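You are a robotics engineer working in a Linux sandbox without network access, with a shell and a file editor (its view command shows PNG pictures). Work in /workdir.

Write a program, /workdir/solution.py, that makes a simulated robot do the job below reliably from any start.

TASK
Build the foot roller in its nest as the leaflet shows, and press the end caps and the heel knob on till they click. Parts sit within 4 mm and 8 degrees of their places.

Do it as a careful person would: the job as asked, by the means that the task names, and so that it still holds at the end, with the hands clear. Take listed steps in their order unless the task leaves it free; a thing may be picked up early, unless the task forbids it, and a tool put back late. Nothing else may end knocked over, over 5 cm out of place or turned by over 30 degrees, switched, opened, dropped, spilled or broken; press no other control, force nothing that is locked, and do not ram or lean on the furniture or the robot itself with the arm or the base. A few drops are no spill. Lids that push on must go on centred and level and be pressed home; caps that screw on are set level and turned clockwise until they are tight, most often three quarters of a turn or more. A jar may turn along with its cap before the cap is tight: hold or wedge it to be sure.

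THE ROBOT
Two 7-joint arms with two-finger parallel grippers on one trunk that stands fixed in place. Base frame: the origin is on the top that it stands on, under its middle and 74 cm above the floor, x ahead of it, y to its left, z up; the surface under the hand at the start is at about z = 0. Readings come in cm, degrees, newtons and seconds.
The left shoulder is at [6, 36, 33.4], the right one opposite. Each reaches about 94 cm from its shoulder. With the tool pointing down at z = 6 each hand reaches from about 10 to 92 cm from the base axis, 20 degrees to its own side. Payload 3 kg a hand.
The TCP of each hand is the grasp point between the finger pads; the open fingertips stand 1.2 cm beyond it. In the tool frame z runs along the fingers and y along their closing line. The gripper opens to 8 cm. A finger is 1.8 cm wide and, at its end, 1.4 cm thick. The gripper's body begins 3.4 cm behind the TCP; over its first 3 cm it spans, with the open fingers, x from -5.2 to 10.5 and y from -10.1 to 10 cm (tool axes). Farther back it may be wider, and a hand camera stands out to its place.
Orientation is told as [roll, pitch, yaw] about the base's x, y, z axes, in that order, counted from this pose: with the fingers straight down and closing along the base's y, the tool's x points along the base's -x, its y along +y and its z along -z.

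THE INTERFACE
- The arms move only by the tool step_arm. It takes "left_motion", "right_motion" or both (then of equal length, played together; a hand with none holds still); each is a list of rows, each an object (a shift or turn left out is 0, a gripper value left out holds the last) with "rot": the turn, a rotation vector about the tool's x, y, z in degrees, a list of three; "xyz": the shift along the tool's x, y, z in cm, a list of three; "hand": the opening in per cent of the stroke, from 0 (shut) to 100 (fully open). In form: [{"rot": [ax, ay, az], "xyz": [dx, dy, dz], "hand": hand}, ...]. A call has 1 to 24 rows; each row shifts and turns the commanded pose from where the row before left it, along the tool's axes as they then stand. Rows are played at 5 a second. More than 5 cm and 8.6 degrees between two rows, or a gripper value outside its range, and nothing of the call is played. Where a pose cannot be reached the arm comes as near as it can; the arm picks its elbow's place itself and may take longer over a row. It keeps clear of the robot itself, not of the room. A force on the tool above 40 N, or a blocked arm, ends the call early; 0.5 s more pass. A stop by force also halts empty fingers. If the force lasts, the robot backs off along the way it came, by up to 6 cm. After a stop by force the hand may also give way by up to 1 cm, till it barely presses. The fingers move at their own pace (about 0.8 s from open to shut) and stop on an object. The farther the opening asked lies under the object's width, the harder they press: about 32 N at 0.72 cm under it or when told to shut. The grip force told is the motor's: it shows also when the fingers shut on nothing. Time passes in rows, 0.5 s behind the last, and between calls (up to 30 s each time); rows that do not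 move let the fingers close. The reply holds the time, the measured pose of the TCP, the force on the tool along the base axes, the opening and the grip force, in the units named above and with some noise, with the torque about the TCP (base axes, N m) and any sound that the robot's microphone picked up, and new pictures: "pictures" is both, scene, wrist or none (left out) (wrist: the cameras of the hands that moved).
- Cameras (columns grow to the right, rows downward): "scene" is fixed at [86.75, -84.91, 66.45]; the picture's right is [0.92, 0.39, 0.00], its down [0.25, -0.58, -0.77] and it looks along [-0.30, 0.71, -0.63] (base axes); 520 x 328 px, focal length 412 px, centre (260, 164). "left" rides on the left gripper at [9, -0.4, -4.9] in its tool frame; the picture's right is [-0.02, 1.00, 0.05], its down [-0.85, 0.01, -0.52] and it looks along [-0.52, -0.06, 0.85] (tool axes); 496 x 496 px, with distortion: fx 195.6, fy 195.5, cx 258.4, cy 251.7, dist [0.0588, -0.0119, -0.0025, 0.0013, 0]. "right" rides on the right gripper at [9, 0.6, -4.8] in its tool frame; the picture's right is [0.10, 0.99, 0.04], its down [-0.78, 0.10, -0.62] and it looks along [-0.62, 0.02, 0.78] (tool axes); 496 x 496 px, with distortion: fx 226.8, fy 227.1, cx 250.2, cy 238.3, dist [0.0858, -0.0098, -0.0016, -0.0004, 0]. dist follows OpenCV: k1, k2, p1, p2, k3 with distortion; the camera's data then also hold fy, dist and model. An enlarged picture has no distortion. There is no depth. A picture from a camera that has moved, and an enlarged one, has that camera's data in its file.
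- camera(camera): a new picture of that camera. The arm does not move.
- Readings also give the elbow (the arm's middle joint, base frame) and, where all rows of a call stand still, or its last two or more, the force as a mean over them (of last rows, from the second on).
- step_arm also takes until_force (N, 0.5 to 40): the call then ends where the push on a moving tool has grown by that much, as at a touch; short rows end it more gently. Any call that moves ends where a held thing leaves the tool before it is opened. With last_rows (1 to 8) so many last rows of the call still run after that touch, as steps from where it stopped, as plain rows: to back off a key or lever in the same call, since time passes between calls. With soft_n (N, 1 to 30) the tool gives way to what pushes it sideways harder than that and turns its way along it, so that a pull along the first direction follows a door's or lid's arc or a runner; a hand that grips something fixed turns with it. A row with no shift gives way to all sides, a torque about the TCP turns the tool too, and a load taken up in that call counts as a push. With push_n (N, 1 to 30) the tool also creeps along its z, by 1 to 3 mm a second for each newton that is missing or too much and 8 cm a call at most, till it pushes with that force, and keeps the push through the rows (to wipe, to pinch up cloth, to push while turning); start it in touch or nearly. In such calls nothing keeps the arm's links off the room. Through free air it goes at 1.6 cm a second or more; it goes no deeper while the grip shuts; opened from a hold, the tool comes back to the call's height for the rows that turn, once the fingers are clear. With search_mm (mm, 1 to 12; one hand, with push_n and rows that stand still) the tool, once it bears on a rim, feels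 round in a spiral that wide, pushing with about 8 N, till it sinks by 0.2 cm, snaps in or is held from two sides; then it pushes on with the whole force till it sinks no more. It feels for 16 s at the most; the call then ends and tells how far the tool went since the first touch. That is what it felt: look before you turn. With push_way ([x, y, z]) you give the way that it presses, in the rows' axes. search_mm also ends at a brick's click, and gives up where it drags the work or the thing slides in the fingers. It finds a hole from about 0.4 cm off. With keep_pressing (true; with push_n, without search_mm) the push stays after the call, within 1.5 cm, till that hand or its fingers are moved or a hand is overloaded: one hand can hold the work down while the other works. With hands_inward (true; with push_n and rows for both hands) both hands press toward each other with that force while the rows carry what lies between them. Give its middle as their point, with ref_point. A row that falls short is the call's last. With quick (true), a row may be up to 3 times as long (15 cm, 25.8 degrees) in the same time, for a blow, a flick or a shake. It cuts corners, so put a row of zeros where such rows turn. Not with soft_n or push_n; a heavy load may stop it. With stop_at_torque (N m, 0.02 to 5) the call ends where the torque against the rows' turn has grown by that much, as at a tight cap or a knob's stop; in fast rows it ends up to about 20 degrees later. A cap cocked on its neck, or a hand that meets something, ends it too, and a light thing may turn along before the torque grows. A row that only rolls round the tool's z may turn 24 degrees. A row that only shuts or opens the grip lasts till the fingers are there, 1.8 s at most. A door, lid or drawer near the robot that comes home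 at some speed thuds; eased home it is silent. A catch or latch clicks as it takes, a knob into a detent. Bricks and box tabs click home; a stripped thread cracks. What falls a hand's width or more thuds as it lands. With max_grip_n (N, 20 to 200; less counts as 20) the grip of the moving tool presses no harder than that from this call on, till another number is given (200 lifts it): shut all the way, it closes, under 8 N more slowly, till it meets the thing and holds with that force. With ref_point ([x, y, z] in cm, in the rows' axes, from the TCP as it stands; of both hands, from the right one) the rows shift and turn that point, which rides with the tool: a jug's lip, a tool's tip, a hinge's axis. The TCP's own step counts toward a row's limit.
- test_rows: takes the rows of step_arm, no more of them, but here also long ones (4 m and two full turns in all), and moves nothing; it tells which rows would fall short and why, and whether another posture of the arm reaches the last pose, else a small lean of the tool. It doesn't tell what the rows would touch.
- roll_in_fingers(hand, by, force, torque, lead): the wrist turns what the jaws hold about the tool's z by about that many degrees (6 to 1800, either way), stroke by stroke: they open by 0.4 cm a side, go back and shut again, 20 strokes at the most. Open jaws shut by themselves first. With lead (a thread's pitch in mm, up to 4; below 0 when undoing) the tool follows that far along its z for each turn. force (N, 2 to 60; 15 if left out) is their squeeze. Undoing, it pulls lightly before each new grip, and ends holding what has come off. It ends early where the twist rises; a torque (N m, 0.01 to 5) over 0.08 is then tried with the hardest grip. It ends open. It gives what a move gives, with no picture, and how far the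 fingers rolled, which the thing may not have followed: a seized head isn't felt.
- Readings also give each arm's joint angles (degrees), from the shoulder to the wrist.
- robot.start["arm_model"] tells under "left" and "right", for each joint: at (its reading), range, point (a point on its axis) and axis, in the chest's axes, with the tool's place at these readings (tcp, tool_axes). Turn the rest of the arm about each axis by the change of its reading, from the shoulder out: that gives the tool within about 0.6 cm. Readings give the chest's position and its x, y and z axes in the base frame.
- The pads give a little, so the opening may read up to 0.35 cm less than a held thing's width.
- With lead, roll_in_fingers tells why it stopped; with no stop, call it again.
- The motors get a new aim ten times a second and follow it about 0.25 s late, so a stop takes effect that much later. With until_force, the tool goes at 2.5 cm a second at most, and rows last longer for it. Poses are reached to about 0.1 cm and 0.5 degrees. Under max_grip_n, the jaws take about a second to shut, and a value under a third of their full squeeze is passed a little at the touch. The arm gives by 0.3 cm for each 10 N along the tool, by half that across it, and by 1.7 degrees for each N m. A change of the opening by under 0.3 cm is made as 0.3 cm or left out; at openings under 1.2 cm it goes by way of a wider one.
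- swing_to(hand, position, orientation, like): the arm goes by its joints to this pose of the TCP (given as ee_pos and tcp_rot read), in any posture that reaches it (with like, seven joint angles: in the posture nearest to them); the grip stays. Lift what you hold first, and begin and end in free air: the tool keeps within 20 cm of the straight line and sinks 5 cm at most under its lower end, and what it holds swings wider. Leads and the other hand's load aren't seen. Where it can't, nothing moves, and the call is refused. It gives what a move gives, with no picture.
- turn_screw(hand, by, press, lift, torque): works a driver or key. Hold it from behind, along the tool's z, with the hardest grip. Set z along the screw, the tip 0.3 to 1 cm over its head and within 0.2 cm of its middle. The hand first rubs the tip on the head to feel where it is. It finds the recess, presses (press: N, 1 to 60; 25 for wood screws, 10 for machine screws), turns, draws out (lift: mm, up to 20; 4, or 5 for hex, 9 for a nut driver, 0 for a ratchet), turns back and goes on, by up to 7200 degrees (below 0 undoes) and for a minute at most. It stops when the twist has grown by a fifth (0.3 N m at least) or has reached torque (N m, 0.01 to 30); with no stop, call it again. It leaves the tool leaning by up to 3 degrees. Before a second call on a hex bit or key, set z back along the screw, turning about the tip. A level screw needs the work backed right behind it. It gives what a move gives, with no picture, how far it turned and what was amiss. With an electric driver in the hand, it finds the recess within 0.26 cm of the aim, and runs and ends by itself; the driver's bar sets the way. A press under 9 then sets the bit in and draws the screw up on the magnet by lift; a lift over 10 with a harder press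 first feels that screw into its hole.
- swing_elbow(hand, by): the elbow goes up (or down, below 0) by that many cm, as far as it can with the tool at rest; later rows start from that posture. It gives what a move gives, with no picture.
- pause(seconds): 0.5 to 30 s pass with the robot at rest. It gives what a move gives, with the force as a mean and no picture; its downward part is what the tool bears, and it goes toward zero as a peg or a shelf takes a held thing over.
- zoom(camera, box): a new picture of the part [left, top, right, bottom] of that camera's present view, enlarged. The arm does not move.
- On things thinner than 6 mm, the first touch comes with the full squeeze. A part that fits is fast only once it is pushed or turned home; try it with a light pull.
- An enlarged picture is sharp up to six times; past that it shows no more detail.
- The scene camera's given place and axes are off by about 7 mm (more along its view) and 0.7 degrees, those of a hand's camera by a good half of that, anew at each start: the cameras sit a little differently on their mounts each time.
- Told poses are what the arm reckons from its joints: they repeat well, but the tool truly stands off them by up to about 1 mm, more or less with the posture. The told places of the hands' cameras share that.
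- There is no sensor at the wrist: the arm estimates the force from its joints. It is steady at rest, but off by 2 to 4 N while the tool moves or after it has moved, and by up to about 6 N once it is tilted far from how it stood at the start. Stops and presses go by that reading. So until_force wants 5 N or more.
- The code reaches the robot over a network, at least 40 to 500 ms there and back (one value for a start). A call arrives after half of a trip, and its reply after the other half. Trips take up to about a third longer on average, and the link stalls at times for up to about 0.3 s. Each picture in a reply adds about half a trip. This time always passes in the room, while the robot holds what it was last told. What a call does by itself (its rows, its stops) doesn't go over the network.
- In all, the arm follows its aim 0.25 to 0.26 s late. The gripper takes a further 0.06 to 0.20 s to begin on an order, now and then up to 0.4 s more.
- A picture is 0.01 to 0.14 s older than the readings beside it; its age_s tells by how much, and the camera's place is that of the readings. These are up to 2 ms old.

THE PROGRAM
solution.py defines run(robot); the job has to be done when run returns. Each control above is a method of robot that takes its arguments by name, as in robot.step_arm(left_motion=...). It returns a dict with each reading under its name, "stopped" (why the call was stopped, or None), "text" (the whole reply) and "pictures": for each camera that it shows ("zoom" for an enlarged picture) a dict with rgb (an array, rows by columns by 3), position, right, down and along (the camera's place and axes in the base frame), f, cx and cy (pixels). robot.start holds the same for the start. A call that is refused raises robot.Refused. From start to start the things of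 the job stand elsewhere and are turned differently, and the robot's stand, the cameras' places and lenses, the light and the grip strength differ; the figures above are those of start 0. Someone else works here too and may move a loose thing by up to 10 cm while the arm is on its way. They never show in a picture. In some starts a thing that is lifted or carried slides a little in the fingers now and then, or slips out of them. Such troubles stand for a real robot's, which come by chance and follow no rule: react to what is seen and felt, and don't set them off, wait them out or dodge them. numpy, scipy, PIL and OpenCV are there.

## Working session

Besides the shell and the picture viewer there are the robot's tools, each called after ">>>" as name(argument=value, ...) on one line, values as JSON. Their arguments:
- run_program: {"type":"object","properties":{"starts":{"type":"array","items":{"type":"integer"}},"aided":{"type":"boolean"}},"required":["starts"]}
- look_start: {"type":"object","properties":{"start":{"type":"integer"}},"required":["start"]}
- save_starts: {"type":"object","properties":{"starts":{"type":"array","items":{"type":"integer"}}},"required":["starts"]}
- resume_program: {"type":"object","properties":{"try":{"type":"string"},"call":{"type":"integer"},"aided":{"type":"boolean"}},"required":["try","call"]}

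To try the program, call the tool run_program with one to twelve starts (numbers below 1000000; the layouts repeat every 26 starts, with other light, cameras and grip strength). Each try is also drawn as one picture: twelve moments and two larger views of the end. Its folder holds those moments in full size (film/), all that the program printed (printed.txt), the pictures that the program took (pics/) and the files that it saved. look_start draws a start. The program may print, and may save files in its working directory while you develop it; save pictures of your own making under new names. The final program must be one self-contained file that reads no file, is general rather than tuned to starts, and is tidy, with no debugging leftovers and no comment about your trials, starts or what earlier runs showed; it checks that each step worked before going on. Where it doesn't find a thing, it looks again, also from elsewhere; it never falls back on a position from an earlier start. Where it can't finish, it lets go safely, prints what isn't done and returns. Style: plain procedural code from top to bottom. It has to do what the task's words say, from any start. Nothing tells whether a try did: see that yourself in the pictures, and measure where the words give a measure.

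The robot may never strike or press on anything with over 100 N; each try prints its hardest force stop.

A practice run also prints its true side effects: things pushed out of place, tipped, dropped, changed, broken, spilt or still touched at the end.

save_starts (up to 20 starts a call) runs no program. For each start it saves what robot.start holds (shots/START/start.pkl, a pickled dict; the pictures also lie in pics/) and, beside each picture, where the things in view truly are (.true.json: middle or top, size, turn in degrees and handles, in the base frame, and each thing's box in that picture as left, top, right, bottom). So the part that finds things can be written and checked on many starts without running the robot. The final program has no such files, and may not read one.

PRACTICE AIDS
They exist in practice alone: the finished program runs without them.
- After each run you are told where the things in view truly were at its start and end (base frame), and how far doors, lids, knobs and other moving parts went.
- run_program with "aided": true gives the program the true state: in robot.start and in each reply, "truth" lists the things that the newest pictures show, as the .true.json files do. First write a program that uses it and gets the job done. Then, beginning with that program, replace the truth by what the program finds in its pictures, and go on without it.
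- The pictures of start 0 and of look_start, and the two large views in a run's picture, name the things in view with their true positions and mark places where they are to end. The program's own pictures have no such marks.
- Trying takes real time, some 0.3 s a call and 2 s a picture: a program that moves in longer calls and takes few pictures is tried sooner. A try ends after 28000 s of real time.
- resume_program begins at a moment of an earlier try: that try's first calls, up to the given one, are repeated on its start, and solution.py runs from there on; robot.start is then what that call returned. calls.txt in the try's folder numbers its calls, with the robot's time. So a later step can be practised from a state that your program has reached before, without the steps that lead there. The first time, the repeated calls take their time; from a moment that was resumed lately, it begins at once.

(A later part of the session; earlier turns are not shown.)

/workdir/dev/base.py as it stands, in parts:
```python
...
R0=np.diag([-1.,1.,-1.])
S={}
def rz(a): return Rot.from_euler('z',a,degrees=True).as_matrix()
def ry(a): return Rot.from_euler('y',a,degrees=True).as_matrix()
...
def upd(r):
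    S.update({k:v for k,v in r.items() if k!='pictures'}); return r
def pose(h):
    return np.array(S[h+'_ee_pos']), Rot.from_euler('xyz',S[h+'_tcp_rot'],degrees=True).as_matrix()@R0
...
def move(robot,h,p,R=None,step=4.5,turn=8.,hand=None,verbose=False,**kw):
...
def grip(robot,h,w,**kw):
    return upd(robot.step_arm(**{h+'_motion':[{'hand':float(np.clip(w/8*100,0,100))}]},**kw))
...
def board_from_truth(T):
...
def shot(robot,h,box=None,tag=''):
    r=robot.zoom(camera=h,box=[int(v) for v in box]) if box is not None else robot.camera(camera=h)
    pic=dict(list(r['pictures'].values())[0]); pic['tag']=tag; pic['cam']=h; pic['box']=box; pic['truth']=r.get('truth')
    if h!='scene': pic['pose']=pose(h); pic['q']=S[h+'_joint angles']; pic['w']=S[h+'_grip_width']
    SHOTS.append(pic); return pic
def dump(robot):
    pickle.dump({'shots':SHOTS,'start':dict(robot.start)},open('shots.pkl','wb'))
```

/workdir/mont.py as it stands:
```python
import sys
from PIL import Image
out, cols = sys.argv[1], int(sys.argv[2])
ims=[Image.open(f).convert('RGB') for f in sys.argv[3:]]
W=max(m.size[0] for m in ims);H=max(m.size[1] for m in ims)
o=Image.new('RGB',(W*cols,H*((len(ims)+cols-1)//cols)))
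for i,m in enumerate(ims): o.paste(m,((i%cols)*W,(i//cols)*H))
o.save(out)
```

>>> run_program(starts=[0,1,2,3,4,6,7,8,9,10,11,12], aided=true)

```text
start 0: the program ran to its end; ended at 11 s after 11 calls; force stops 0; side effects: none; picture: runs/006_start0/film.png
truly, at the start (base frame, cm): ribbed brown roller middle [68.8, -46.8, 2.5], turned 4.0 degrees; fluted teal roller middle [68.6, -41.2, 2.5], turned 2.0 degrees; fluted teal roller middle [61.9, -35.7, 2.5], turned 2.0 degrees; ribbed brown roller middle [68.5, -35.5, 2.5], turned 2.0 degrees; roller axle middle [52.2, 3.5, 2.1], turned -178.0 degrees; fluted teal roller middle [48.8, -36.1, 2.5], turned -174.0 degrees; ribbed brown roller middle [62.1, -40.8, 2.5], turned -5.0 degrees; ribbed brown roller middle [49.3, -49.4, 2.5], turned -175.0 degrees; fluted teal roller middle [55.7, -47.2, 2.5], turned 2.0 degrees; roller axle middle [48.5, 3.4, 2.1], turned -178.0 degrees; ribbed brown roller middle [55.5, -41.6, 2.5], turned 2.0 degrees; fluted teal roller middle [62.4, -47.0, 2.5], turned -178.0 degrees; fluted teal roller middle [49.0, -41.7, 2.5], turned 4.0 degrees; ribbed brown roller middle [55.5, -35.9, 2.5], turned -178.0 degrees; roller axle middle [44.7, 3.3, 2.1], turned -178.0 degrees; axle end cap middle [67.0, 18.0, 1.9], turned 2.0 degrees
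truly, at the end (base frame, cm): ribbed brown roller middle [68.8, -46.8, 2.5], turned 4.0 degrees; fluted teal roller middle [68.6, -41.2, 2.5], turned 2.0 degrees; fluted teal roller middle [61.9, -35.7, 2.5], turned 2.0 degrees; ribbed brown roller middle [68.5, -35.5, 2.5], turned 2.0 degrees; roller axle middle [52.2, 3.5, 2.1], turned -178.0 degrees; fluted teal roller middle [48.8, -36.1, 2.5], turned -174.0 degrees; ribbed brown roller middle [62.1, -40.8, 2.5], turned -5.0 degrees; ribbed brown roller middle [49.3, -49.4, 2.5], turned -175.0 degrees; fluted teal roller middle [55.7, -47.2, 2.5], turned 2.0 degrees; roller axle middle [48.5, 3.4, 2.1], turned -178.0 degrees; ribbed brown roller middle [55.5, -41.6, 2.5], turned 2.0 degrees; fluted teal roller middle [62.4, -47.0, 2.5], turned -178.0 degrees; fluted teal roller middle [49.0, -41.7, 2.5], turned 4.0 degrees; ribbed brown roller middle [55.5, -35.9, 2.5], turned -178.0 degrees; roller axle middle [44.7, 3.3, 2.1], turned -178.0 degrees; axle end cap middle [67.0, 18.0, 1.9], turned 2.0 degrees

start 1: the program ran to its end; ended at 10 s after 11 calls; force stops 0; side effects: none; picture: runs/006_start1/film.png
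truly, at the start (base frame, cm): ribbed brown roller middle [67.9, -53.5, 2.0], turned 1.0 degrees; fluted teal roller middle [67.9, -47.9, 2.0], turned 0.0 degrees; fluted teal roller middle [61.5, -52.4, 2.0], turned 5.0 degrees; ribbed brown roller middle [67.7, -42.3, 2.0], turned 1.0 degrees; roller axle middle [52.0, -3.5, 1.5], turned -179.0 degrees; fluted teal roller middle [55.0, -48.2, 2.0], turned -179.0 degrees; ribbed brown roller middle [54.9, -39.6, 2.0], turned 168.0 degrees; ribbed brown roller middle [55.1, -53.8, 2.0], turned -179.0 degrees; fluted teal roller middle [61.3, -48.1, 2.0], turned 1.0 degrees; roller axle middle [48.3, -3.6, 1.5], turned -179.0 degrees; ribbed brown roller middle [48.4, -48.3, 2.0], turned -179.0 degrees; fluted teal roller middle [48.5, -53.9, 2.0], turned -179.0 degrees; fluted teal roller middle [61.2, -42.5, 2.0], turned 1.0 degrees; ribbed brown roller middle [48.1, -42.7, 2.0], turned 1.0 degrees; roller axle middle [42.4, -2.9, 1.0], turned 165.0 degrees; axle end cap middle [66.7, 10.8, 1.3], turned -179.0 degrees
truly, at the end (base frame, cm): ribbed brown roller middle [67.9, -53.5, 2.0], turned 1.0 degrees; fluted teal roller middle [67.9, -47.9, 2.0], turned 0.0 degrees; fluted teal roller middle [61.5, -52.4, 2.0], turned 5.0 degrees; ribbed brown roller middle [67.7, -42.3, 2.0], turned 1.0 degrees; roller axle middle [52.0, -3.5, 1.5], turned -179.0 degrees; fluted teal roller middle [55.0, -48.2, 2.0], turned -179.0 degrees; ribbed brown roller middle [54.9, -39.6, 2.0], turned 168.0 degrees; ribbed brown roller middle [55.1, -53.8, 2.0], turned -179.0 degrees; fluted teal roller middle [61.3, -48.1, 2.0], turned 1.0 degrees; roller axle middle [48.3, -3.6, 1.5], turned -179.0 degrees; ribbed brown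 roller middle [48.4, -48.3, 2.0], turned -179.0 degrees; fluted teal roller middle [48.5, -53.9, 2.0], turned -179.0 degrees; fluted teal roller middle [61.2, -42.5, 2.0], turned 1.0 degrees; ribbed brown roller middle [48.1, -42.7, 2.0], turned 1.0 degrees; roller axle middle [42.4, -2.9, 1.0], turned 165.0 degrees; axle end cap middle [66.7, 10.8, 1.3], turned -179.0 degrees

start 2: the program ran to its end; ended at 9 s after 11 calls; force stops 0; side effects: none; picture: runs/006_start2/film.png
truly, at the start (base frame, cm): ribbed brown roller middle [78.9, -8.0, 2.4], turned 55.0 degrees; fluted teal roller middle [79.8, -16.4, 2.4], turned -125.0 degrees; fluted teal roller middle [71.5, -18.5, 2.4], turned -125.0 degrees; ribbed brown roller middle [74.3, -4.8, 2.4], turned 55.0 degrees; roller axle middle [33.8, 5.4, 1.9], turned -125.0 degrees; fluted teal roller middle [82.3, -10.3, 2.4], turned 51.0 degrees; ribbed brown roller middle [75.1, -13.3, 2.4], turned 55.0 degrees; ribbed brown roller middle [65.7, -14.6, 2.4], turned 52.0 degrees; fluted teal roller middle [70.6, -10.1, 2.4], turned 55.0 degrees; roller axle middle [31.7, 2.4, 1.9], turned -125.0 degrees; ribbed brown roller middle [76.1, -21.7, 2.4], turned -125.0 degrees; fluted teal roller middle [72.3, -27.0, 2.4], turned -125.0 degrees; fluted teal roller middle [68.6, -24.5, 2.4], turned 51.0 degrees; ribbed brown roller middle [63.1, -20.7, 2.4], turned 55.0 degrees; roller axle middle [29.6, -0.7, 1.9], turned -125.0 degrees; axle end cap middle [31.0, 25.7, 1.7], turned 55.0 degrees
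truly, at the end (base frame, cm): ribbed brown roller middle [78.9, -8.0, 2.4], turned 55.0 degrees; fluted teal roller middle [79.8, -16.4, 2.4], turned -125.0 degrees; fluted teal roller middle [71.5, -18.5, 2.4], turned -125.0 degrees; ribbed brown roller middle [74.3, -4.8, 2.4], turned 55.0 degrees; roller axle middle [33.8, 5.4, 1.9], turned -125.0 degrees; fluted teal roller middle [82.3, -10.3, 2.4], turned 51.0 degrees; ribbed brown roller middle [75.1, -13.3, 2.4], turned 55.0 degrees; ribbed brown roller middle [65.7, -14.6, 2.4], turned 52.0 degrees; fluted teal roller middle [70.6, -10.1, 2.4], turned 55.0 degrees; roller axle middle [31.7, 2.4, 1.9], turned -125.0 degrees; ribbed brown roller middle [76.1, -21.7, 2.4], turned -125.0 degrees; fluted teal roller middle [72.3, -27.0, 2.4], turned -125.0 degrees; fluted teal roller middle [68.6, -24.5, 2.4], turned 51.0 degrees; ribbed brown roller middle [63.1, -20.7, 2.4], turned 55.0 degrees; roller axle middle [29.6, -0.7, 1.9], turned -125.0 degrees; axle end cap middle [31.0, 25.7, 1.7], turned 55.0 degrees

start 3: the program ran to its end; ended at 8 s after 11 calls; force stops 0; side effects: none; picture: runs/006_start3/film.png
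truly, at the start (base frame, cm): ribbed brown roller middle [71.2, -15.1, 2.2], turned -144.0 degrees; fluted teal roller middle [78.9, -23.8, 2.2], turned -139.0 degrees; fluted teal roller middle [55.8, -28.6, 2.2], turned 41.0 degrees; ribbed brown roller middle [74.0, -18.2, 2.2], turned -141.0 degrees; roller axle middle [32.7, 5.2, 1.7], turned -139.0 degrees; fluted teal roller middle [73.7, -28.4, 2.2], turned 41.0 degrees; ribbed brown roller middle [61.0, -24.0, 2.2], turned 44.0 degrees; ribbed brown roller middle [68.7, -32.7, 2.2], turned -139.0 degrees; fluted teal roller middle [69.9, -24.0, 2.2], turned 43.0 degrees; roller axle middle [29.8, 2.7, 1.7], turned -139.0 degrees; ribbed brown roller middle [65.5, -18.9, 2.2], turned 38.0 degrees; fluted teal roller middle [63.5, -37.3, 2.2], turned 41.0 degrees; fluted teal roller middle [59.7, -32.9, 2.2], turned 41.0 degrees; ribbed brown roller middle [64.9, -28.3, 2.2], turned -139.0 degrees; roller axle middle [25.4, -1.9, 1.2], turned -154.0 degrees; axle end cap middle [34.9, 26.5, 1.5], turned 41.0 degrees
truly, at the end (base frame, cm): ribbed brown roller middle [71.2, -15.1, 2.2], turned -144.0 degrees; fluted teal roller middle [78.9, -23.8, 2.2], turned -139.0 degrees; fluted teal roller middle [55.8, -28.6, 2.2], turned 41.0 degrees; ribbed brown roller middle [74.0, -18.2, 2.2], turned -141.0 degrees; roller axle middle [32.7, 5.2, 1.7], turned -139.0 degrees; fluted teal roller middle [73.7, -28.4, 2.2], turned 41.0 degrees; ribbed brown roller middle [61.0, -24.0, 2.2], turned 44.0 degrees; ribbed brown roller middle [68.7, -32.7, 2.2], turned -139.0 degrees; fluted teal roller middle [69.9, -24.0, 2.2], turned 43.0 degrees; roller axle middle [29.8, 2.7, 1.7], turned -139.0 degrees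; ribbed brown roller middle [65.5, -18.9, 2.2], turned 38.0 degrees; fluted teal roller middle [63.5, -37.3, 2.2], turned 41.0 degrees; fluted teal roller middle [59.7, -32.9, 2.2], turned 41.0 degrees; ribbed brown roller middle [64.9, -28.3, 2.2], turned -139.0 degrees; roller axle middle [25.4, -1.9, 1.2], turned -154.0 degrees; axle end cap middle [34.9, 26.5, 1.5], turned 41.0 degrees

start 4: the program ran to its end; ended at 9 s after 11 calls; force stops 0; side effects: none; picture: runs/006_start4/film.png
truly, at the start (base frame, cm): ribbed brown roller middle [60.6, -28.8, 2.2], turned -148.0 degrees; fluted teal roller middle [54.7, -32.5, 2.2], turned -148.0 degrees; fluted teal roller middle [66.4, -25.2, 2.2], turned 35.0 degrees; ribbed brown roller middle [66.8, -39.0, 2.2], turned 32.0 degrees; roller axle middle [36.7, 5.5, 1.7], turned -148.0 degrees; fluted teal roller middle [78.8, -31.5, 2.2], turned -148.0 degrees; ribbed brown roller middle [69.5, -30.3, 2.2], turned 32.0 degrees; ribbed brown roller middle [75.4, -26.6, 2.2], turned 32.0 degrees; fluted teal roller middle [72.3, -21.5, 2.2], turned 32.0 degrees; roller axle middle [33.3, 3.4, 1.7], turned -148.0 degrees; ribbed brown roller middle [64.0, -34.4, 2.2], turned 28.0 degrees; fluted teal roller middle [60.4, -41.8, 2.2], turned 28.0 degrees; fluted teal roller middle [57.7, -37.6, 2.2], turned 32.0 degrees; ribbed brown roller middle [72.9, -35.2, 2.2], turned -148.0 degrees; roller axle middle [29.9, 1.3, 1.7], turned -148.0 degrees; axle end cap middle [42.4, 26.6, 1.5], turned 32.0 degrees
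truly, at the end (base frame, cm): ribbed brown roller middle [60.6, -28.8, 2.2], turned -148.0 degrees; fluted teal roller middle [54.7, -32.5, 2.2], turned -148.0 degrees; fluted teal roller middle [66.4, -25.2, 2.2], turned 35.0 degrees; ribbed brown roller middle [66.8, -39.0, 2.2], turned 32.0 degrees; roller axle middle [36.7, 5.5, 1.7], turned -148.0 degrees; fluted teal roller middle [78.8, -31.5, 2.2], turned -148.0 degrees; ribbed brown roller middle [69.5, -30.3, 2.2], turned 32.0 degrees; ribbed brown roller middle [75.4, -26.6, 2.2], turned 32.0 degrees; fluted teal roller middle [72.3, -21.5, 2.2], turned 32.0 degrees; roller axle middle [33.3, 3.4, 1.7], turned -148.0 degrees; ribbed brown roller middle [64.0, -34.4, 2.2], turned 28.0 degrees; fluted teal roller middle [60.4, -41.8, 2.2], turned 28.0 degrees; fluted teal roller middle [57.7, -37.6, 2.2], turned 32.0 degrees; ribbed brown roller middle [72.9, -35.2, 2.2], turned -148.0 degrees; roller axle middle [29.9, 1.3, 1.7], turned -148.0 degrees; axle end cap middle [42.4, 26.6, 1.5], turned 32.0 degrees

start 6: the program ran to its end; ended at 9 s after 11 calls; force stops 0; side effects: none; picture: runs/006_start6/film.png
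truly, at the start (base frame, cm): ribbed brown roller middle [43.3, -44.3, 2.2], turned -2.0 degrees; fluted teal roller middle [64.0, -45.1, 2.2], turned -2.0 degrees; fluted teal roller middle [57.3, -38.9, 2.2], turned -1.0 degrees; ribbed brown roller middle [64.2, -39.2, 2.2], turned -2.0 degrees; roller axle middle [50.1, 2.8, 1.7], turned 178.0 degrees; fluted teal roller middle [56.9, -50.7, 2.2], turned -2.0 degrees; ribbed brown roller middle [57.1, -44.8, 2.2], turned -4.0 degrees; ribbed brown roller middle [50.5, -38.7, 2.2], turned -178.0 degrees; fluted teal roller middle [50.4, -44.6, 2.2], turned 178.0 degrees; roller axle middle [46.1, 3.0, 1.7], turned 178.0 degrees; ribbed brown roller middle [43.2, -50.2, 2.2], turned -178.0 degrees; fluted teal roller middle [50.2, -50.5, 2.2], turned 178.0 degrees; fluted teal roller middle [63.8, -51.0, 2.2], turned -2.0 degrees; ribbed brown roller middle [43.6, -38.4, 2.2], turned 0.0 degrees; roller axle middle [42.2, 3.1, 1.7], turned 178.0 degrees; axle end cap middle [66.5, 17.0, 1.5], turned -2.0 degrees
truly, at the end (base frame, cm): ribbed brown roller middle [43.3, -44.3, 2.2], turned -2.0 degrees; fluted teal roller middle [64.0, -45.1, 2.2], turned -2.0 degrees; fluted teal roller middle [57.3, -38.9, 2.2], turned -1.0 degrees; ribbed brown roller middle [64.2, -39.2, 2.2], turned -2.0 degrees; roller axle middle [50.1, 2.8, 1.7], turned 178.0 degrees; fluted teal roller middle [56.9, -50.7, 2.2], turned -2.0 degrees; ribbed brown roller middle [57.1, -44.8, 2.2], turned -4.0 degrees; ribbed brown roller middle [50.5, -38.7, 2.2], turned -178.0 degrees; fluted teal roller middle [50.4, -44.6, 2.2], turned 178.0 degrees; roller axle middle [46.1, 3.0, 1.7], turned 178.0 degrees; ribbed brown roller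 middle [43.2, -50.2, 2.2], turned -178.0 degrees; fluted teal roller middle [50.2, -50.5, 2.2], turned 178.0 degrees; fluted teal roller middle [63.8, -51.0, 2.2], turned -2.0 degrees; ribbed brown roller middle [43.6, -38.4, 2.2], turned 0.0 degrees; roller axle middle [42.2, 3.1, 1.7], turned 178.0 degrees; axle end cap middle [66.5, 17.0, 1.5], turned -2.0 degrees

start 7: the program ran to its end; ended at 10 s after 11 calls; force stops 0; side effects: none; picture: runs/006_start7/film.png
truly, at the start (base frame, cm): ribbed brown roller middle [30.4, -30.8, 1.7], turned -35.0 degrees; fluted teal roller middle [35.2, -25.6, 1.7], turned -42.0 degrees; fluted teal roller middle [30.4, -20.9, 1.7], turned -44.0 degrees; ribbed brown roller middle [17.0, -15.4, 1.7], turned -48.0 degrees; roller axle middle [56.1, 18.6, 1.2], turned 136.0 degrees; fluted teal roller middle [25.8, -15.9, 1.7], turned -42.0 degrees; ribbed brown roller middle [34.4, -16.7, 1.7], turned -44.0 degrees; ribbed brown roller middle [38.9, -21.9, 1.7], turned 138.0 degrees; fluted teal roller middle [24.6, -7.4, 1.7], turned -44.0 degrees; roller axle middle [53.3, 21.3, 1.2], turned 136.0 degrees; ribbed brown roller middle [26.5, -25.3, 1.7], turned 136.0 degrees; fluted teal roller middle [20.6, -11.6, 1.7], turned -44.0 degrees; fluted teal roller middle [29.5, -12.1, 1.7], turned -41.0 degrees; ribbed brown roller middle [21.5, -20.5, 1.7], turned -44.0 degrees; roller axle middle [51.0, 24.6, 1.2], turned 136.0 degrees; axle end cap middle [78.6, 19.9, 1.0], turned -40.0 degrees
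truly, at the end (base frame, cm): ribbed brown roller middle [30.4, -30.8, 1.7], turned -35.0 degrees; fluted teal roller middle [35.2, -25.6, 1.7], turned -42.0 degrees; fluted teal roller middle [30.4, -20.9, 1.7], turned -44.0 degrees; ribbed brown roller middle [17.0, -15.4, 1.7], turned -48.0 degrees; roller axle middle [56.1, 18.6, 1.2], turned 136.0 degrees; fluted teal roller middle [25.8, -15.9, 1.7], turned -42.0 degrees; ribbed brown roller middle [34.4, -16.7, 1.7], turned -44.0 degrees; ribbed brown roller middle [38.9, -21.9, 1.7], turned 138.0 degrees; fluted teal roller middle [24.6, -7.4, 1.7], turned -44.0 degrees; roller axle middle [53.3, 21.3, 1.2], turned 136.0 degrees; ribbed brown roller middle [26.5, -25.3, 1.7], turned 136.0 degrees; fluted teal roller middle [20.6, -11.6, 1.7], turned -44.0 degrees; fluted teal roller middle [29.5, -12.1, 1.7], turned -41.0 degrees; ribbed brown roller middle [21.5, -20.5, 1.7], turned -44.0 degrees; roller axle middle [51.0, 24.6, 1.2], turned 136.0 degrees; axle end cap middle [78.6, 19.9, 1.0], turned -40.0 degrees

start 8: the program ran to its end; ended at 9 s after 11 calls; force stops 0; side effects: none; picture: runs/006_start8/film.png
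truly, at the start (base frame, cm): ribbed brown roller middle [51.6, -53.8, 1.9], turned 4.0 degrees; fluted teal roller middle [58.3, -53.3, 1.9], turned 4.0 degrees; fluted teal roller middle [64.8, -47.7, 1.9], turned -174.0 degrees; ribbed brown roller middle [65.2, -52.8, 1.9], turned -176.0 degrees; roller axle middle [52.8, -1.8, 1.5], turned -176.0 degrees; fluted teal roller middle [71.1, -40.9, 1.9], turned -176.0 degrees; ribbed brown roller middle [71.8, -52.4, 1.9], turned 179.0 degrees; ribbed brown roller middle [57.5, -41.8, 1.9], turned 4.0 degrees; fluted teal roller middle [58.1, -47.6, 1.9], turned -176.0 degrees; roller axle middle [49.0, -2.1, 1.5], turned -176.0 degrees; ribbed brown roller middle [71.5, -46.6, 1.9], turned -176.0 degrees; fluted teal roller middle [64.4, -41.4, 1.9], turned -176.0 degrees; fluted teal roller middle [51.2, -48.0, 1.9], turned 4.0 degrees; ribbed brown roller middle [50.9, -42.3, 1.9], turned 4.0 degrees; roller axle middle [45.2, -2.4, 1.5], turned -176.0 degrees; axle end cap middle [67.3, 13.6, 1.3], turned 4.0 degrees
truly, at the end (base frame, cm): ribbed brown roller middle [51.6, -53.8, 1.9], turned 4.0 degrees; fluted teal roller middle [58.3, -53.3, 1.9], turned 4.0 degrees; fluted teal roller middle [64.8, -47.7, 1.9], turned -174.0 degrees; ribbed brown roller middle [65.2, -52.8, 1.9], turned -176.0 degrees; roller axle middle [52.8, -1.8, 1.5], turned -176.0 degrees; fluted teal roller middle [71.1, -40.9, 1.9], turned -176.0 degrees; ribbed brown roller middle [71.8, -52.4, 1.9], turned 179.0 degrees; ribbed brown roller middle [57.5, -41.8, 1.9], turned 4.0 degrees; fluted teal roller middle [58.1, -47.6, 1.9], turned -176.0 degrees; roller axle middle [49.0, -2.1, 1.5], turned -176.0 degrees;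 ribbed brown roller middle [71.5, -46.6, 1.9], turned -176.0 degrees; fluted teal roller middle [64.4, -41.4, 1.9], turned -176.0 degrees; fluted teal roller middle [51.2, -48.0, 1.9], turned 4.0 degrees; ribbed brown roller middle [50.9, -42.3, 1.9], turned 4.0 degrees; roller axle middle [45.2, -2.4, 1.5], turned -176.0 degrees; axle end cap middle [67.3, 13.6, 1.3], turned 4.0 degrees
move left [42 42 50] err [ 0.14 -0.2  -0.09] 0.14 F [-2.2, -0.5, 2.2] q [19.4, -37.1, -20.0, 126.5, -11.9, 88.9, 3.4] t 5.0

start 9: the program ran to its end; ended at 7 s after 11 calls; force stops 0; side effects: none; picture: runs/006_start9/film.png
truly, at the start (base frame, cm): ribbed brown roller middle [26.9, -29.8, 2.1], turned -56.0 degrees; fluted teal roller middle [35.9, -24.1, 2.1], turned 120.0 degrees; fluted teal roller middle [28.4, -12.5, 2.1], turned 123.0 degrees; ribbed brown roller middle [32.1, -18.2, 2.1], turned -57.0 degrees; roller axle middle [62.0, 11.8, 1.6], turned 123.0 degrees; fluted teal roller middle [24.6, -6.6, 2.1], turned -57.0 degrees; ribbed brown roller middle [13.5, -13.8, 2.1], turned -63.0 degrees; ribbed brown roller middle [23.4, -15.7, 2.1], turned 118.0 degrees; fluted teal roller middle [31.7, -26.7, 2.1], turned -57.0 degrees; roller axle middle [59.9, 15.2, 1.6], turned 123.0 degrees; ribbed brown roller middle [19.2, -18.4, 2.1], turned 115.0 degrees; fluted teal roller middle [27.1, -21.5, 2.1], turned -60.0 degrees; fluted teal roller middle [19.6, -9.9, 2.1], turned 128.0 degrees; ribbed brown roller middle [22.1, -24.6, 2.1], turned -57.0 degrees; roller axle middle [57.7, 18.5, 1.6], turned 123.0 degrees; axle end cap middle [83.1, 6.5, 1.4], turned -57.0 degrees
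truly, at the end (base frame, cm): ribbed brown roller middle [26.9, -29.8, 2.1], turned -56.0 degrees; fluted teal roller middle [35.9, -24.1, 2.1], turned 120.0 degrees; fluted teal roller middle [28.4, -12.5, 2.1], turned 123.0 degrees; ribbed brown roller middle [32.1, -18.2, 2.1], turned -57.0 degrees; roller axle middle [62.0, 11.8, 1.6], turned 123.0 degrees; fluted teal roller middle [24.6, -6.6, 2.1], turned -57.0 degrees; ribbed brown roller middle [13.5, -13.8, 2.1], turned -63.0 degrees; ribbed brown roller middle [23.4, -15.7, 2.1], turned 118.0 degrees; fluted teal roller middle [31.7, -26.7, 2.1], turned -57.0 degrees; roller axle middle [59.9, 15.2, 1.6], turned 123.0 degrees; ribbed brown roller middle [19.2, -18.4, 2.1], turned 115.0 degrees; fluted teal roller middle [27.1, -21.5, 2.1], turned -60.0 degrees; fluted teal roller middle [19.6, -9.9, 2.1], turned 128.0 degrees; ribbed brown roller middle [22.1, -24.6, 2.1], turned -57.0 degrees; roller axle middle [57.7, 18.5, 1.6], turned 123.0 degrees; axle end cap middle [83.1, 6.5, 1.4], turned -57.0 degrees

start 10: the program ran to its end; ended at 9 s after 11 calls; force stops 0; side effects: none; picture: runs/006_start10/film.png
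truly, at the start (base frame, cm): ribbed brown roller middle [78.9, -14.5, 1.7], turned -128.0 degrees; fluted teal roller middle [60.6, -26.1, 1.8], turned -129.0 degrees; fluted teal roller middle [69.1, -15.5, 1.8], turned 55.0 degrees; ribbed brown roller middle [73.4, -10.2, 1.7], turned 51.0 degrees; roller axle middle [31.4, 3.4, 1.3], turned -129.0 degrees; fluted teal roller middle [73.8, -19.1, 1.8], turned -129.0 degrees; ribbed brown roller middle [77.5, -22.2, 1.8], turned -127.0 degrees; ribbed brown roller middle [69.6, -33.6, 1.7], turned 51.0 degrees; fluted teal roller middle [64.9, -20.7, 1.8], turned -129.0 degrees; roller axle middle [29.0, 0.3, 1.3], turned -129.0 degrees; ribbed brown roller middle [69.3, -24.6, 1.7], turned 51.0 degrees; fluted teal roller middle [74.0, -28.1, 1.8], turned -129.0 degrees; fluted teal roller middle [65.0, -29.9, 1.7], turned 51.0 degrees; ribbed brown roller middle [82.5, -17.6, 1.7], turned 51.0 degrees; roller axle middle [26.5, -2.8, 1.3], turned 51.0 degrees; axle end cap middle [29.8, 24.8, 1.1], turned -129.0 degrees
truly, at the end (base frame, cm): ribbed brown roller middle [78.9, -14.5, 1.7], turned -128.0 degrees; fluted teal roller middle [60.6, -26.1, 1.8], turned -129.0 degrees; fluted teal roller middle [69.1, -15.5, 1.8], turned 55.0 degrees; ribbed brown roller middle [73.4, -10.2, 1.7], turned 51.0 degrees; roller axle middle [31.4, 3.4, 1.3], turned -129.0 degrees; fluted teal roller middle [73.8, -19.1, 1.8], turned -129.0 degrees; ribbed brown roller middle [77.5, -22.2, 1.8], turned -127.0 degrees; ribbed brown roller middle [69.6, -33.6, 1.7], turned 51.0 degrees; fluted teal roller middle [64.9, -20.7, 1.8], turned -129.0 degrees; roller axle middle [29.0, 0.3, 1.3], turned -129.0 degrees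; ribbed brown roller middle [69.3, -24.6, 1.7], turned 51.0 degrees; fluted teal roller middle [74.0, -28.1, 1.8], turned -129.0 degrees; fluted teal roller middle [65.0, -29.9, 1.7], turned 51.0 degrees; ribbed brown roller middle [82.5, -17.6, 1.7], turned 51.0 degrees; roller axle middle [26.5, -2.8, 1.3], turned 51.0 degrees; axle end cap middle [29.8, 24.8, 1.1], turned -129.0 degrees

start 11: the program ran to its end; ended at 10 s after 11 calls; force stops 0; side effects: none; picture: runs/006_start11/film.png
truly, at the start (base frame, cm): ribbed brown roller middle [39.4, -28.5, 1.8], turned -40.0 degrees; fluted teal roller middle [33.6, -15.1, 1.8], turned -43.0 degrees; fluted teal roller middle [41.6, -15.6, 1.8], turned -40.0 degrees; ribbed brown roller middle [46.7, -19.9, 1.8], turned -40.0 degrees; roller axle middle [59.3, 18.5, 1.3], turned 140.0 degrees; fluted teal roller middle [33.8, -24.9, 1.8], turned -40.0 degrees; ribbed brown roller middle [37.0, -21.2, 1.8], turned -43.0 degrees; ribbed brown roller middle [37.0, -11.1, 1.8], turned 138.0 degrees; fluted teal roller middle [24.3, -15.7, 1.8], turned -40.0 degrees; roller axle middle [57.8, 22.4, 1.3], turned 140.0 degrees; ribbed brown roller middle [27.4, -12.3, 1.8], turned 142.0 degrees; fluted teal roller middle [31.6, -7.1, 1.8], turned -40.0 degrees; fluted teal roller middle [43.1, -24.2, 1.8], turned -38.0 degrees; ribbed brown roller middle [29.3, -20.0, 1.8], turned -40.0 degrees; roller axle middle [55.0, 24.8, 1.3], turned 140.0 degrees; axle end cap middle [82.3, 21.9, 1.1], turned -41.0 degrees
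truly, at the end (base frame, cm): ribbed brown roller middle [39.4, -28.5, 1.8], turned -40.0 degrees; fluted teal roller middle [33.6, -15.1, 1.8], turned -43.0 degrees; fluted teal roller middle [41.6, -15.6, 1.8], turned -40.0 degrees; ribbed brown roller middle [46.7, -19.9, 1.8], turned -40.0 degrees; roller axle middle [59.3, 18.5, 1.3], turned 140.0 degrees; fluted teal roller middle [33.8, -24.9, 1.8], turned -40.0 degrees; ribbed brown roller middle [37.0, -21.2, 1.8], turned -43.0 degrees; ribbed brown roller middle [37.0, -11.1, 1.8], turned 138.0 degrees; fluted teal roller middle [24.3, -15.7, 1.8], turned -40.0 degrees; roller axle middle [57.8, 22.4, 1.3], turned 140.0 degrees; ribbed brown roller middle [27.4, -12.3, 1.8], turned 142.0 degrees; fluted teal roller middle [31.6, -7.1, 1.8], turned -40.0 degrees; fluted teal roller middle [43.1, -24.2, 1.8], turned -38.0 degrees; ribbed brown roller middle [29.3, -20.0, 1.8], turned -40.0 degrees; roller axle middle [55.0, 24.8, 1.3], turned 140.0 degrees; axle end cap middle [82.3, 21.9, 1.1], turned -41.0 degrees

start 12: the program ran to its end; ended at 10 s after 11 calls; force stops 0; side effects: none; picture: runs/006_start12/film.png
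truly, at the start (base frame, cm): ribbed brown roller middle [65.3, -16.7, 2.5], turned -121.0 degrees; fluted teal roller middle [75.6, -18.8, 2.5], turned 38.0 degrees; fluted teal roller middle [79.2, -23.4, 2.5], turned 38.0 degrees; ribbed brown roller middle [70.8, -12.6, 2.5], turned 39.0 degrees; roller axle middle [34.3, 8.7, 2.0], turned -142.0 degrees; fluted teal roller middle [74.7, -28.7, 2.5], turned 40.0 degrees; ribbed brown roller middle [70.2, -23.0, 2.5], turned 39.0 degrees; ribbed brown roller middle [68.4, -31.9, 2.5], turned 38.0 degrees; fluted teal roller middle [60.3, -21.5, 2.5], turned 39.0 degrees; roller axle middle [31.2, 6.2, 2.0], turned -142.0 degrees; ribbed brown roller middle [63.1, -36.0, 2.5], turned 35.0 degrees; fluted teal roller middle [65.3, -27.7, 2.5], turned -140.0 degrees; fluted teal roller middle [59.4, -31.4, 2.5], turned 38.0 degrees; ribbed brown roller middle [55.8, -26.8, 2.5], turned 40.0 degrees; roller axle middle [26.5, 2.4, 1.5], turned -154.0 degrees; axle end cap middle [37.8, 30.0, 1.8], turned 36.0 degrees
truly, at the end (base frame, cm): ribbed brown roller middle [65.3, -16.7, 2.5], turned -121.0 degrees; fluted teal roller middle [75.6, -18.8, 2.5], turned 38.0 degrees; fluted teal roller middle [79.2, -23.4, 2.5], turned 38.0 degrees; ribbed brown roller middle [70.8, -12.6, 2.5], turned 39.0 degrees; roller axle middle [34.3, 8.7, 2.0], turned -142.0 degrees; fluted teal roller middle [74.7, -28.7, 2.5], turned 40.0 degrees; ribbed brown roller middle [70.2, -23.0, 2.5], turned 39.0 degrees; ribbed brown roller middle [68.4, -31.9, 2.5], turned 38.0 degrees; fluted teal roller middle [60.3, -21.5, 2.5], turned 39.0 degrees; roller axle middle [31.2, 6.2, 2.0], turned -142.0 degrees; ribbed brown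 roller middle [63.1, -36.0, 2.5], turned 35.0 degrees; fluted teal roller middle [65.3, -27.7, 2.5], turned -140.0 degrees; fluted teal roller middle [59.4, -31.4, 2.5], turned 38.0 degrees; ribbed brown roller middle [55.8, -26.8, 2.5], turned 40.0 degrees; roller axle middle [26.5, 2.4, 1.5], turned -154.0 degrees; axle end cap middle [37.8, 30.0, 1.8], turned 36.0 degrees
```

```bash
cd /workdir && ls runs; D=$(ls -d runs/* | tail -12); for d in $D; do cat $d/printed.txt; done; python3 mont.py v/a.png 3 $(for d in $D; do ls $d/pics/*zoom.png | sed -n 2p; done);  python3 mont.py v/b.png 3 $(for d in $D; do ls $d/pics/*zoom.png | sed -n 3p; done)
```

```text
002_start5
003_start5
005_start1
006_start0
006_start1
006_start10
006_start11
006_start12
006_start2
006_start3
006_start4
006_start6
006_start7
006_start8
006_start9
move left [42 42 50] err [ 0.14 -0.2  -0.09] 0.14 F [-2.2, -0.5, 2.2] q [19.4, -37.1, -20.0, 126.5, -11.9, 88.9, 3.4] t 5.0
```

View /workdir/v/a.png

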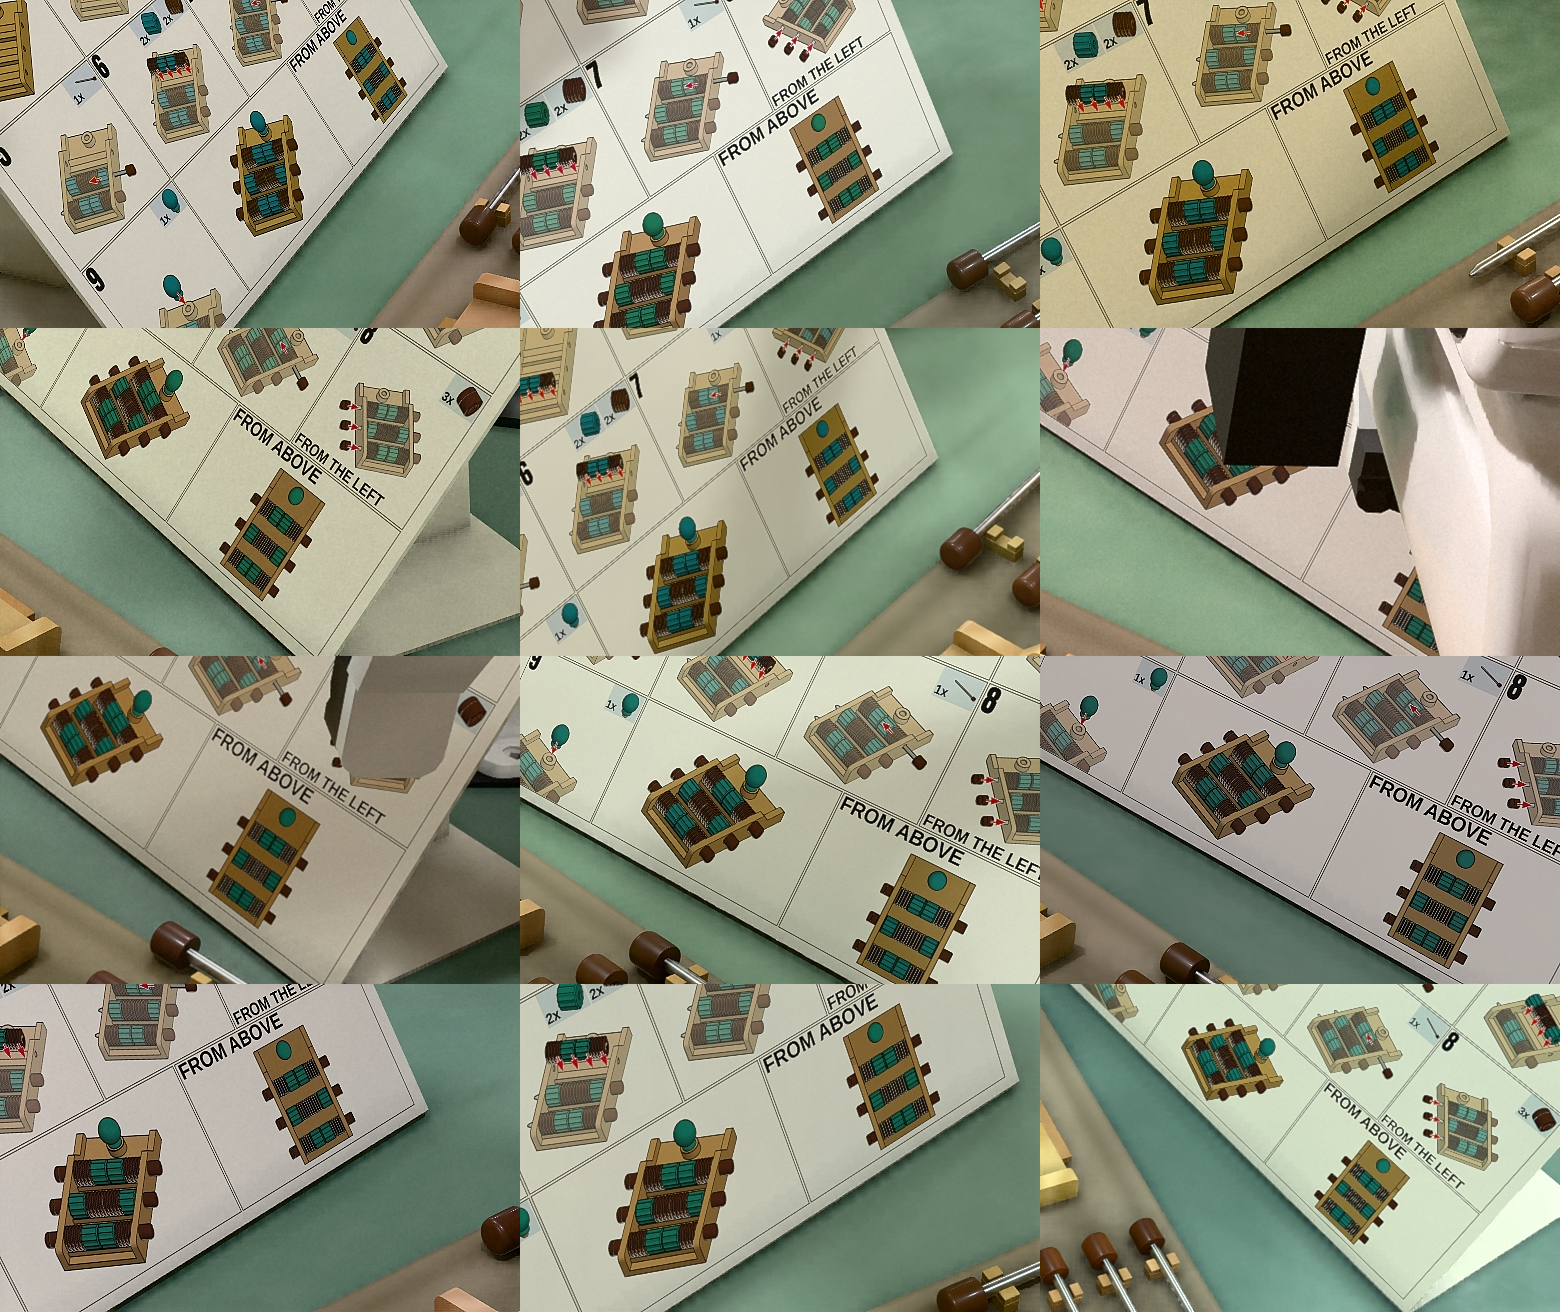

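View /workdir/v/b.png

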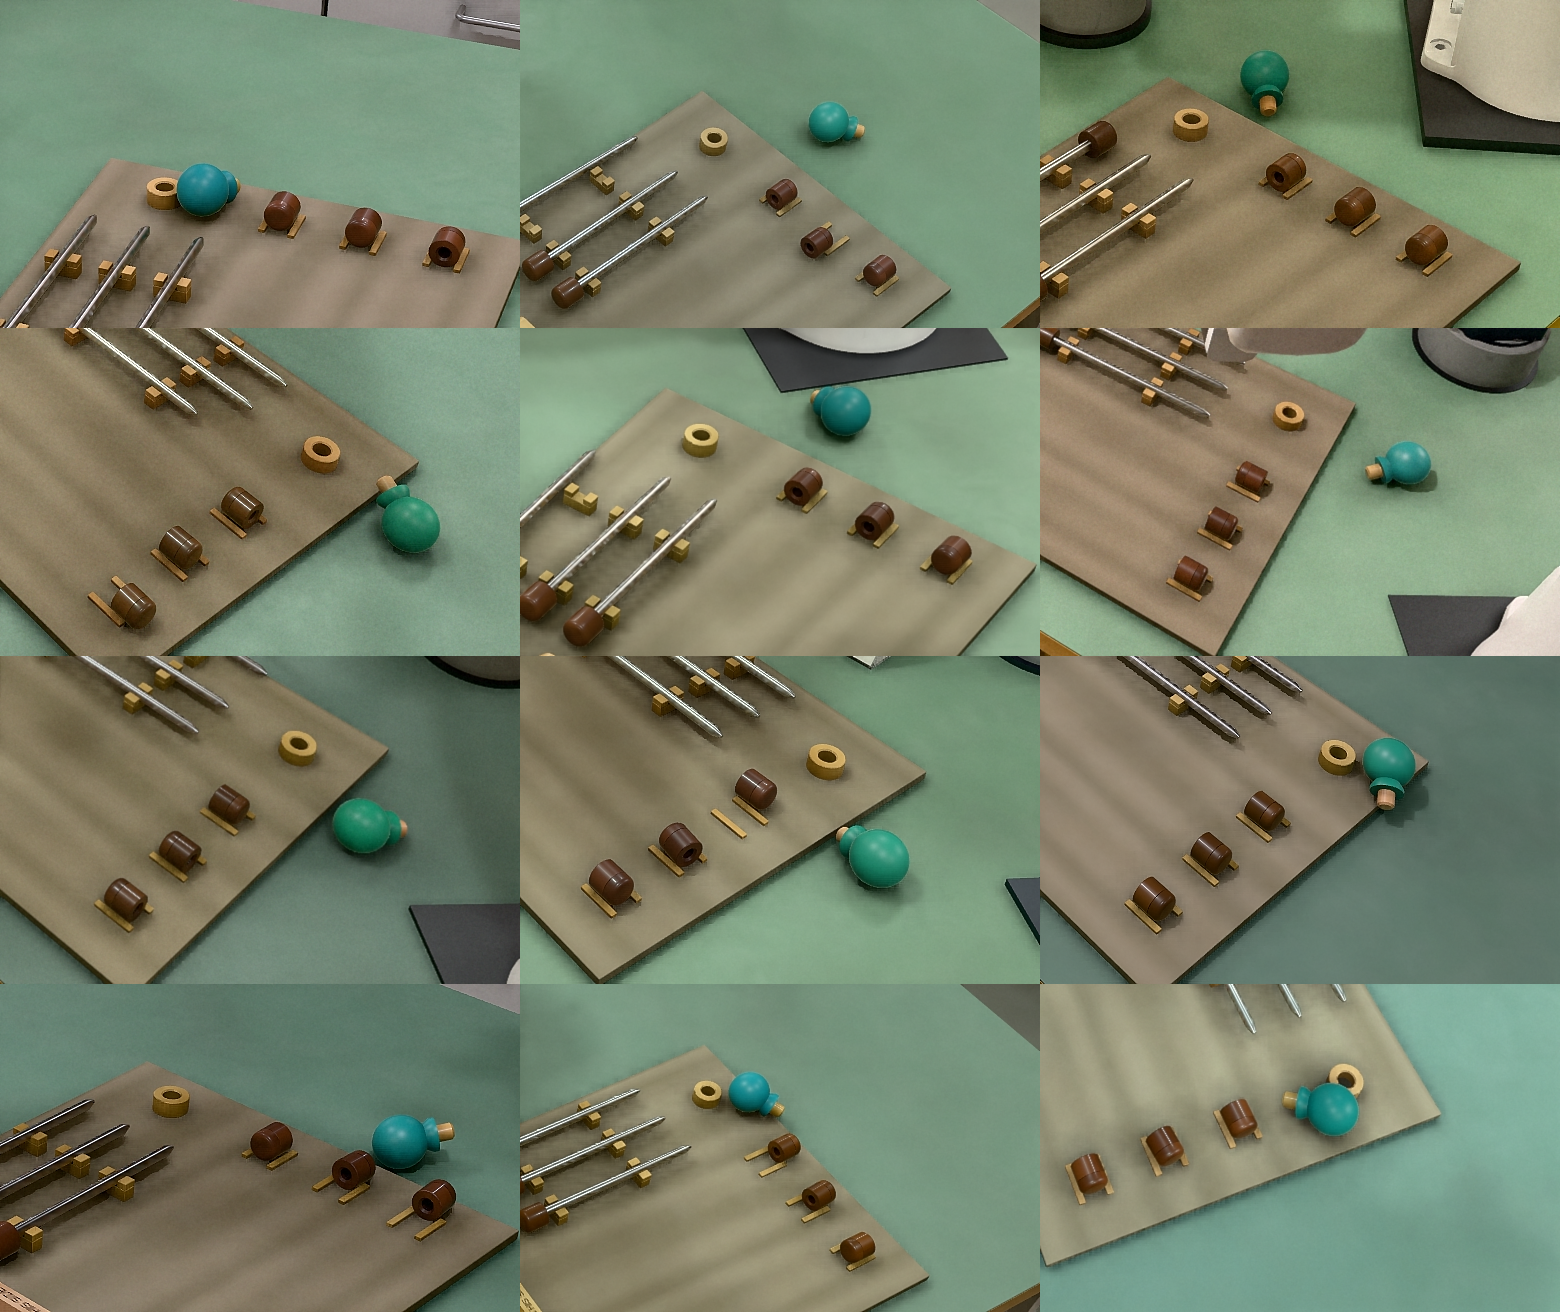

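```bash
cd /workdir
cat > dev/kin.py <<'E'
ARM={}
def skew(a): return np.array([[0,-a[2],a[1]],[a[2],0,-a[0]],[-a[1],a[0],0]])
def load_arms(start):
    for h in ('left','right'):
        m=start['arm_model'][h]; c=np.array(start['chest position'])
        ax=np.array(m['axis']); ax/=np.linalg.norm(ax,axis=1)[:,None]
        u,_,vt=np.linalg.svd(np.array(m['tool_axes']).T)
        ARM[h]=dict(at=np.array(m['at']),range=np.array(m['range']),point=np.array(m['point'])+c,axis=ax,K=[skew(a) for a in ax],tcp=np.array(m['tcp'])+c,R=u@vt)
def fk(h,q):
    m=ARM[h];R=np.eye(3);t=np.zeros(3);P=[];A=[]
    for a,K,p,d in zip(m['axis'],m['K'],m['point'],np.radians(q-m['at'])):
        P.append(R@p+t);A.append(R@a)
        Q=np.eye(3)+np.sin(d)*K+(1-np.cos(d))*K@K
        t=t+R@(p-Q@p);R=R@Q
    return R@m['tcp']+t,R@m['R'],np.array(P),np.array(A)
def ik(h,p,R,q):
    lo,hi=ARM[h]['range'].T
    lo=lo+[10,8,10,16,10,6,12];hi=hi-[10,8,10,4,10,6,12]
    q=np.array(q,float)
    for it in range(60):
        t,Q,P,A=fk(h,q)
        e=np.r_[p-t,20*Rot.from_matrix(R@Q.T).as_rotvec()]
        J=np.r_[np.cross(A,t-P).T,20*A.T]*np.pi/180
        over=np.clip(q,lo,hi)-q
        w=np.where(over!=0,.1,0); w0=np.array([0,0,.003,0,.001,0,0])
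        dq=np.linalg.solve(J.T@J+np.diag(w*w+w0*w0+2e-5+1e-4*min(e@e,30)),J.T@e+w*w*over-w0*w0*q)
        q+=dq*min(1,20/abs(dq).max())
        if abs(dq).max()<.05: break
    return q,np.linalg.norm(e)+.05*np.abs(over).max()
def postures(h,p,R):
    sh=ARM[h]['point'][0];sg=-1 if h=='left' else 1
    w=p-20*R[:,2]
    az=np.degrees(np.arctan2(w[1]-sh[1],w[0]-sh[0]))
    yaw=np.degrees(np.arctan2(-R[0,1],R[1,1]))
    q7=(sg*(az-yaw)+225)%360-225
    out=[]
    for s7 in (q7,q7-360,q7+360):
        if -250<s7<160:
            q,e=ik(h,p,R,[sg*az,30,0,110,0,40,s7])
            if e<.08: out.append(q)
    return sorted(out,key=lambda q:abs(q[2]))
def swing(robot,h,p,R):
    qs=postures(h,np.array(p),R)
    if not qs: print('no posture',h,np.round(p,1)); return None
    t=S['t']
    try: r=upd(robot.swing_to(hand=h,position=list(map(float,p)),orientation=Rot.from_matrix(R@R0).as_euler('xyz',degrees=True).tolist(),like=qs[0].tolist()))
    except robot.Refused as e: print('refused',e); return None
    p1,R1=pose(h)
    print('swing',h,'err',(p1-p).round(2),round(np.degrees(Rot.from_matrix(R1.T@R).magnitude()),2),'q',qs[0].round(),'dq',(np.array(S[h+'_joint angles'])-qs[0]).round(),'fk',(fk(h,np.array(S[h+'_joint angles']))[0]-p1).round(2),'dt',round(S['t']-t,1),r['stopped'])
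    return r
E
cat > dev/e3.py <<'E'
def run(robot):
    upd(robot.start); load_arms(robot.start)
    o,B,s=board_from_truth(robot.start['truth']); print(o,s)
    def W(*p): return o+B@np.array(p,float)
    swing(robot,'right',[40,-50,35],R0)
    for h in ('left','right'):
        for p,yaw,tilt in [((3,0,20),0,-20),((0,0,14),0,0),((0,8,12),-90,0),((0,-8,12),90,0),((0,-5,18),-90,-25),((0,5,18),90,-25),((6,0,14),180,0),((0,16,7),-90,10),((0,-16,9),90,10),((6,8,10),-135,0),((-6,-8,10),45,0)]:
            if swing(robot,h,W(*p),B@rz(yaw)@R0@ry(-tilt)):
                upd(robot.pause(seconds=0.5))
                shot(robot,h,[0,0,496,496]); shot(robot,h,[80,110,260,290]);shot(robot,h,[240,110,420,290])
        if h=='left':
            for p,yaw,tilt in [((-3,19,12),0,0),((-6,12,10),90,0),((-4,34,12),0,0),((-4,34,12),90,0),((-4,34,12),180,0)]:
                if swing(robot,h,W(*p),B@rz(yaw)@R0@ry(-tilt)):
                    upd(robot.pause(seconds=0.5))
                    shot(robot,h,[0,0,496,496],'parts'); shot(robot,h,[130,130,370,370],'parts')
            swing(robot,h,W(5,15,5),B@rz(90)@R0)
            for w in (8,4,0):
                grip(robot,h,w); shot(robot,h,[0,0,496,496],'fing'); shot(robot,h,[60,260,260,460],'fing'); shot(robot,h,[240,260,440,460],'fing')
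            move(robot,h,W(5,15,25))
            swing(robot,'left',[40,50,35],R0)
    dump(robot)
E
cat dev/base.py dev/kin.py dev/e3.py > solution.py
```

```text
(no output)
```

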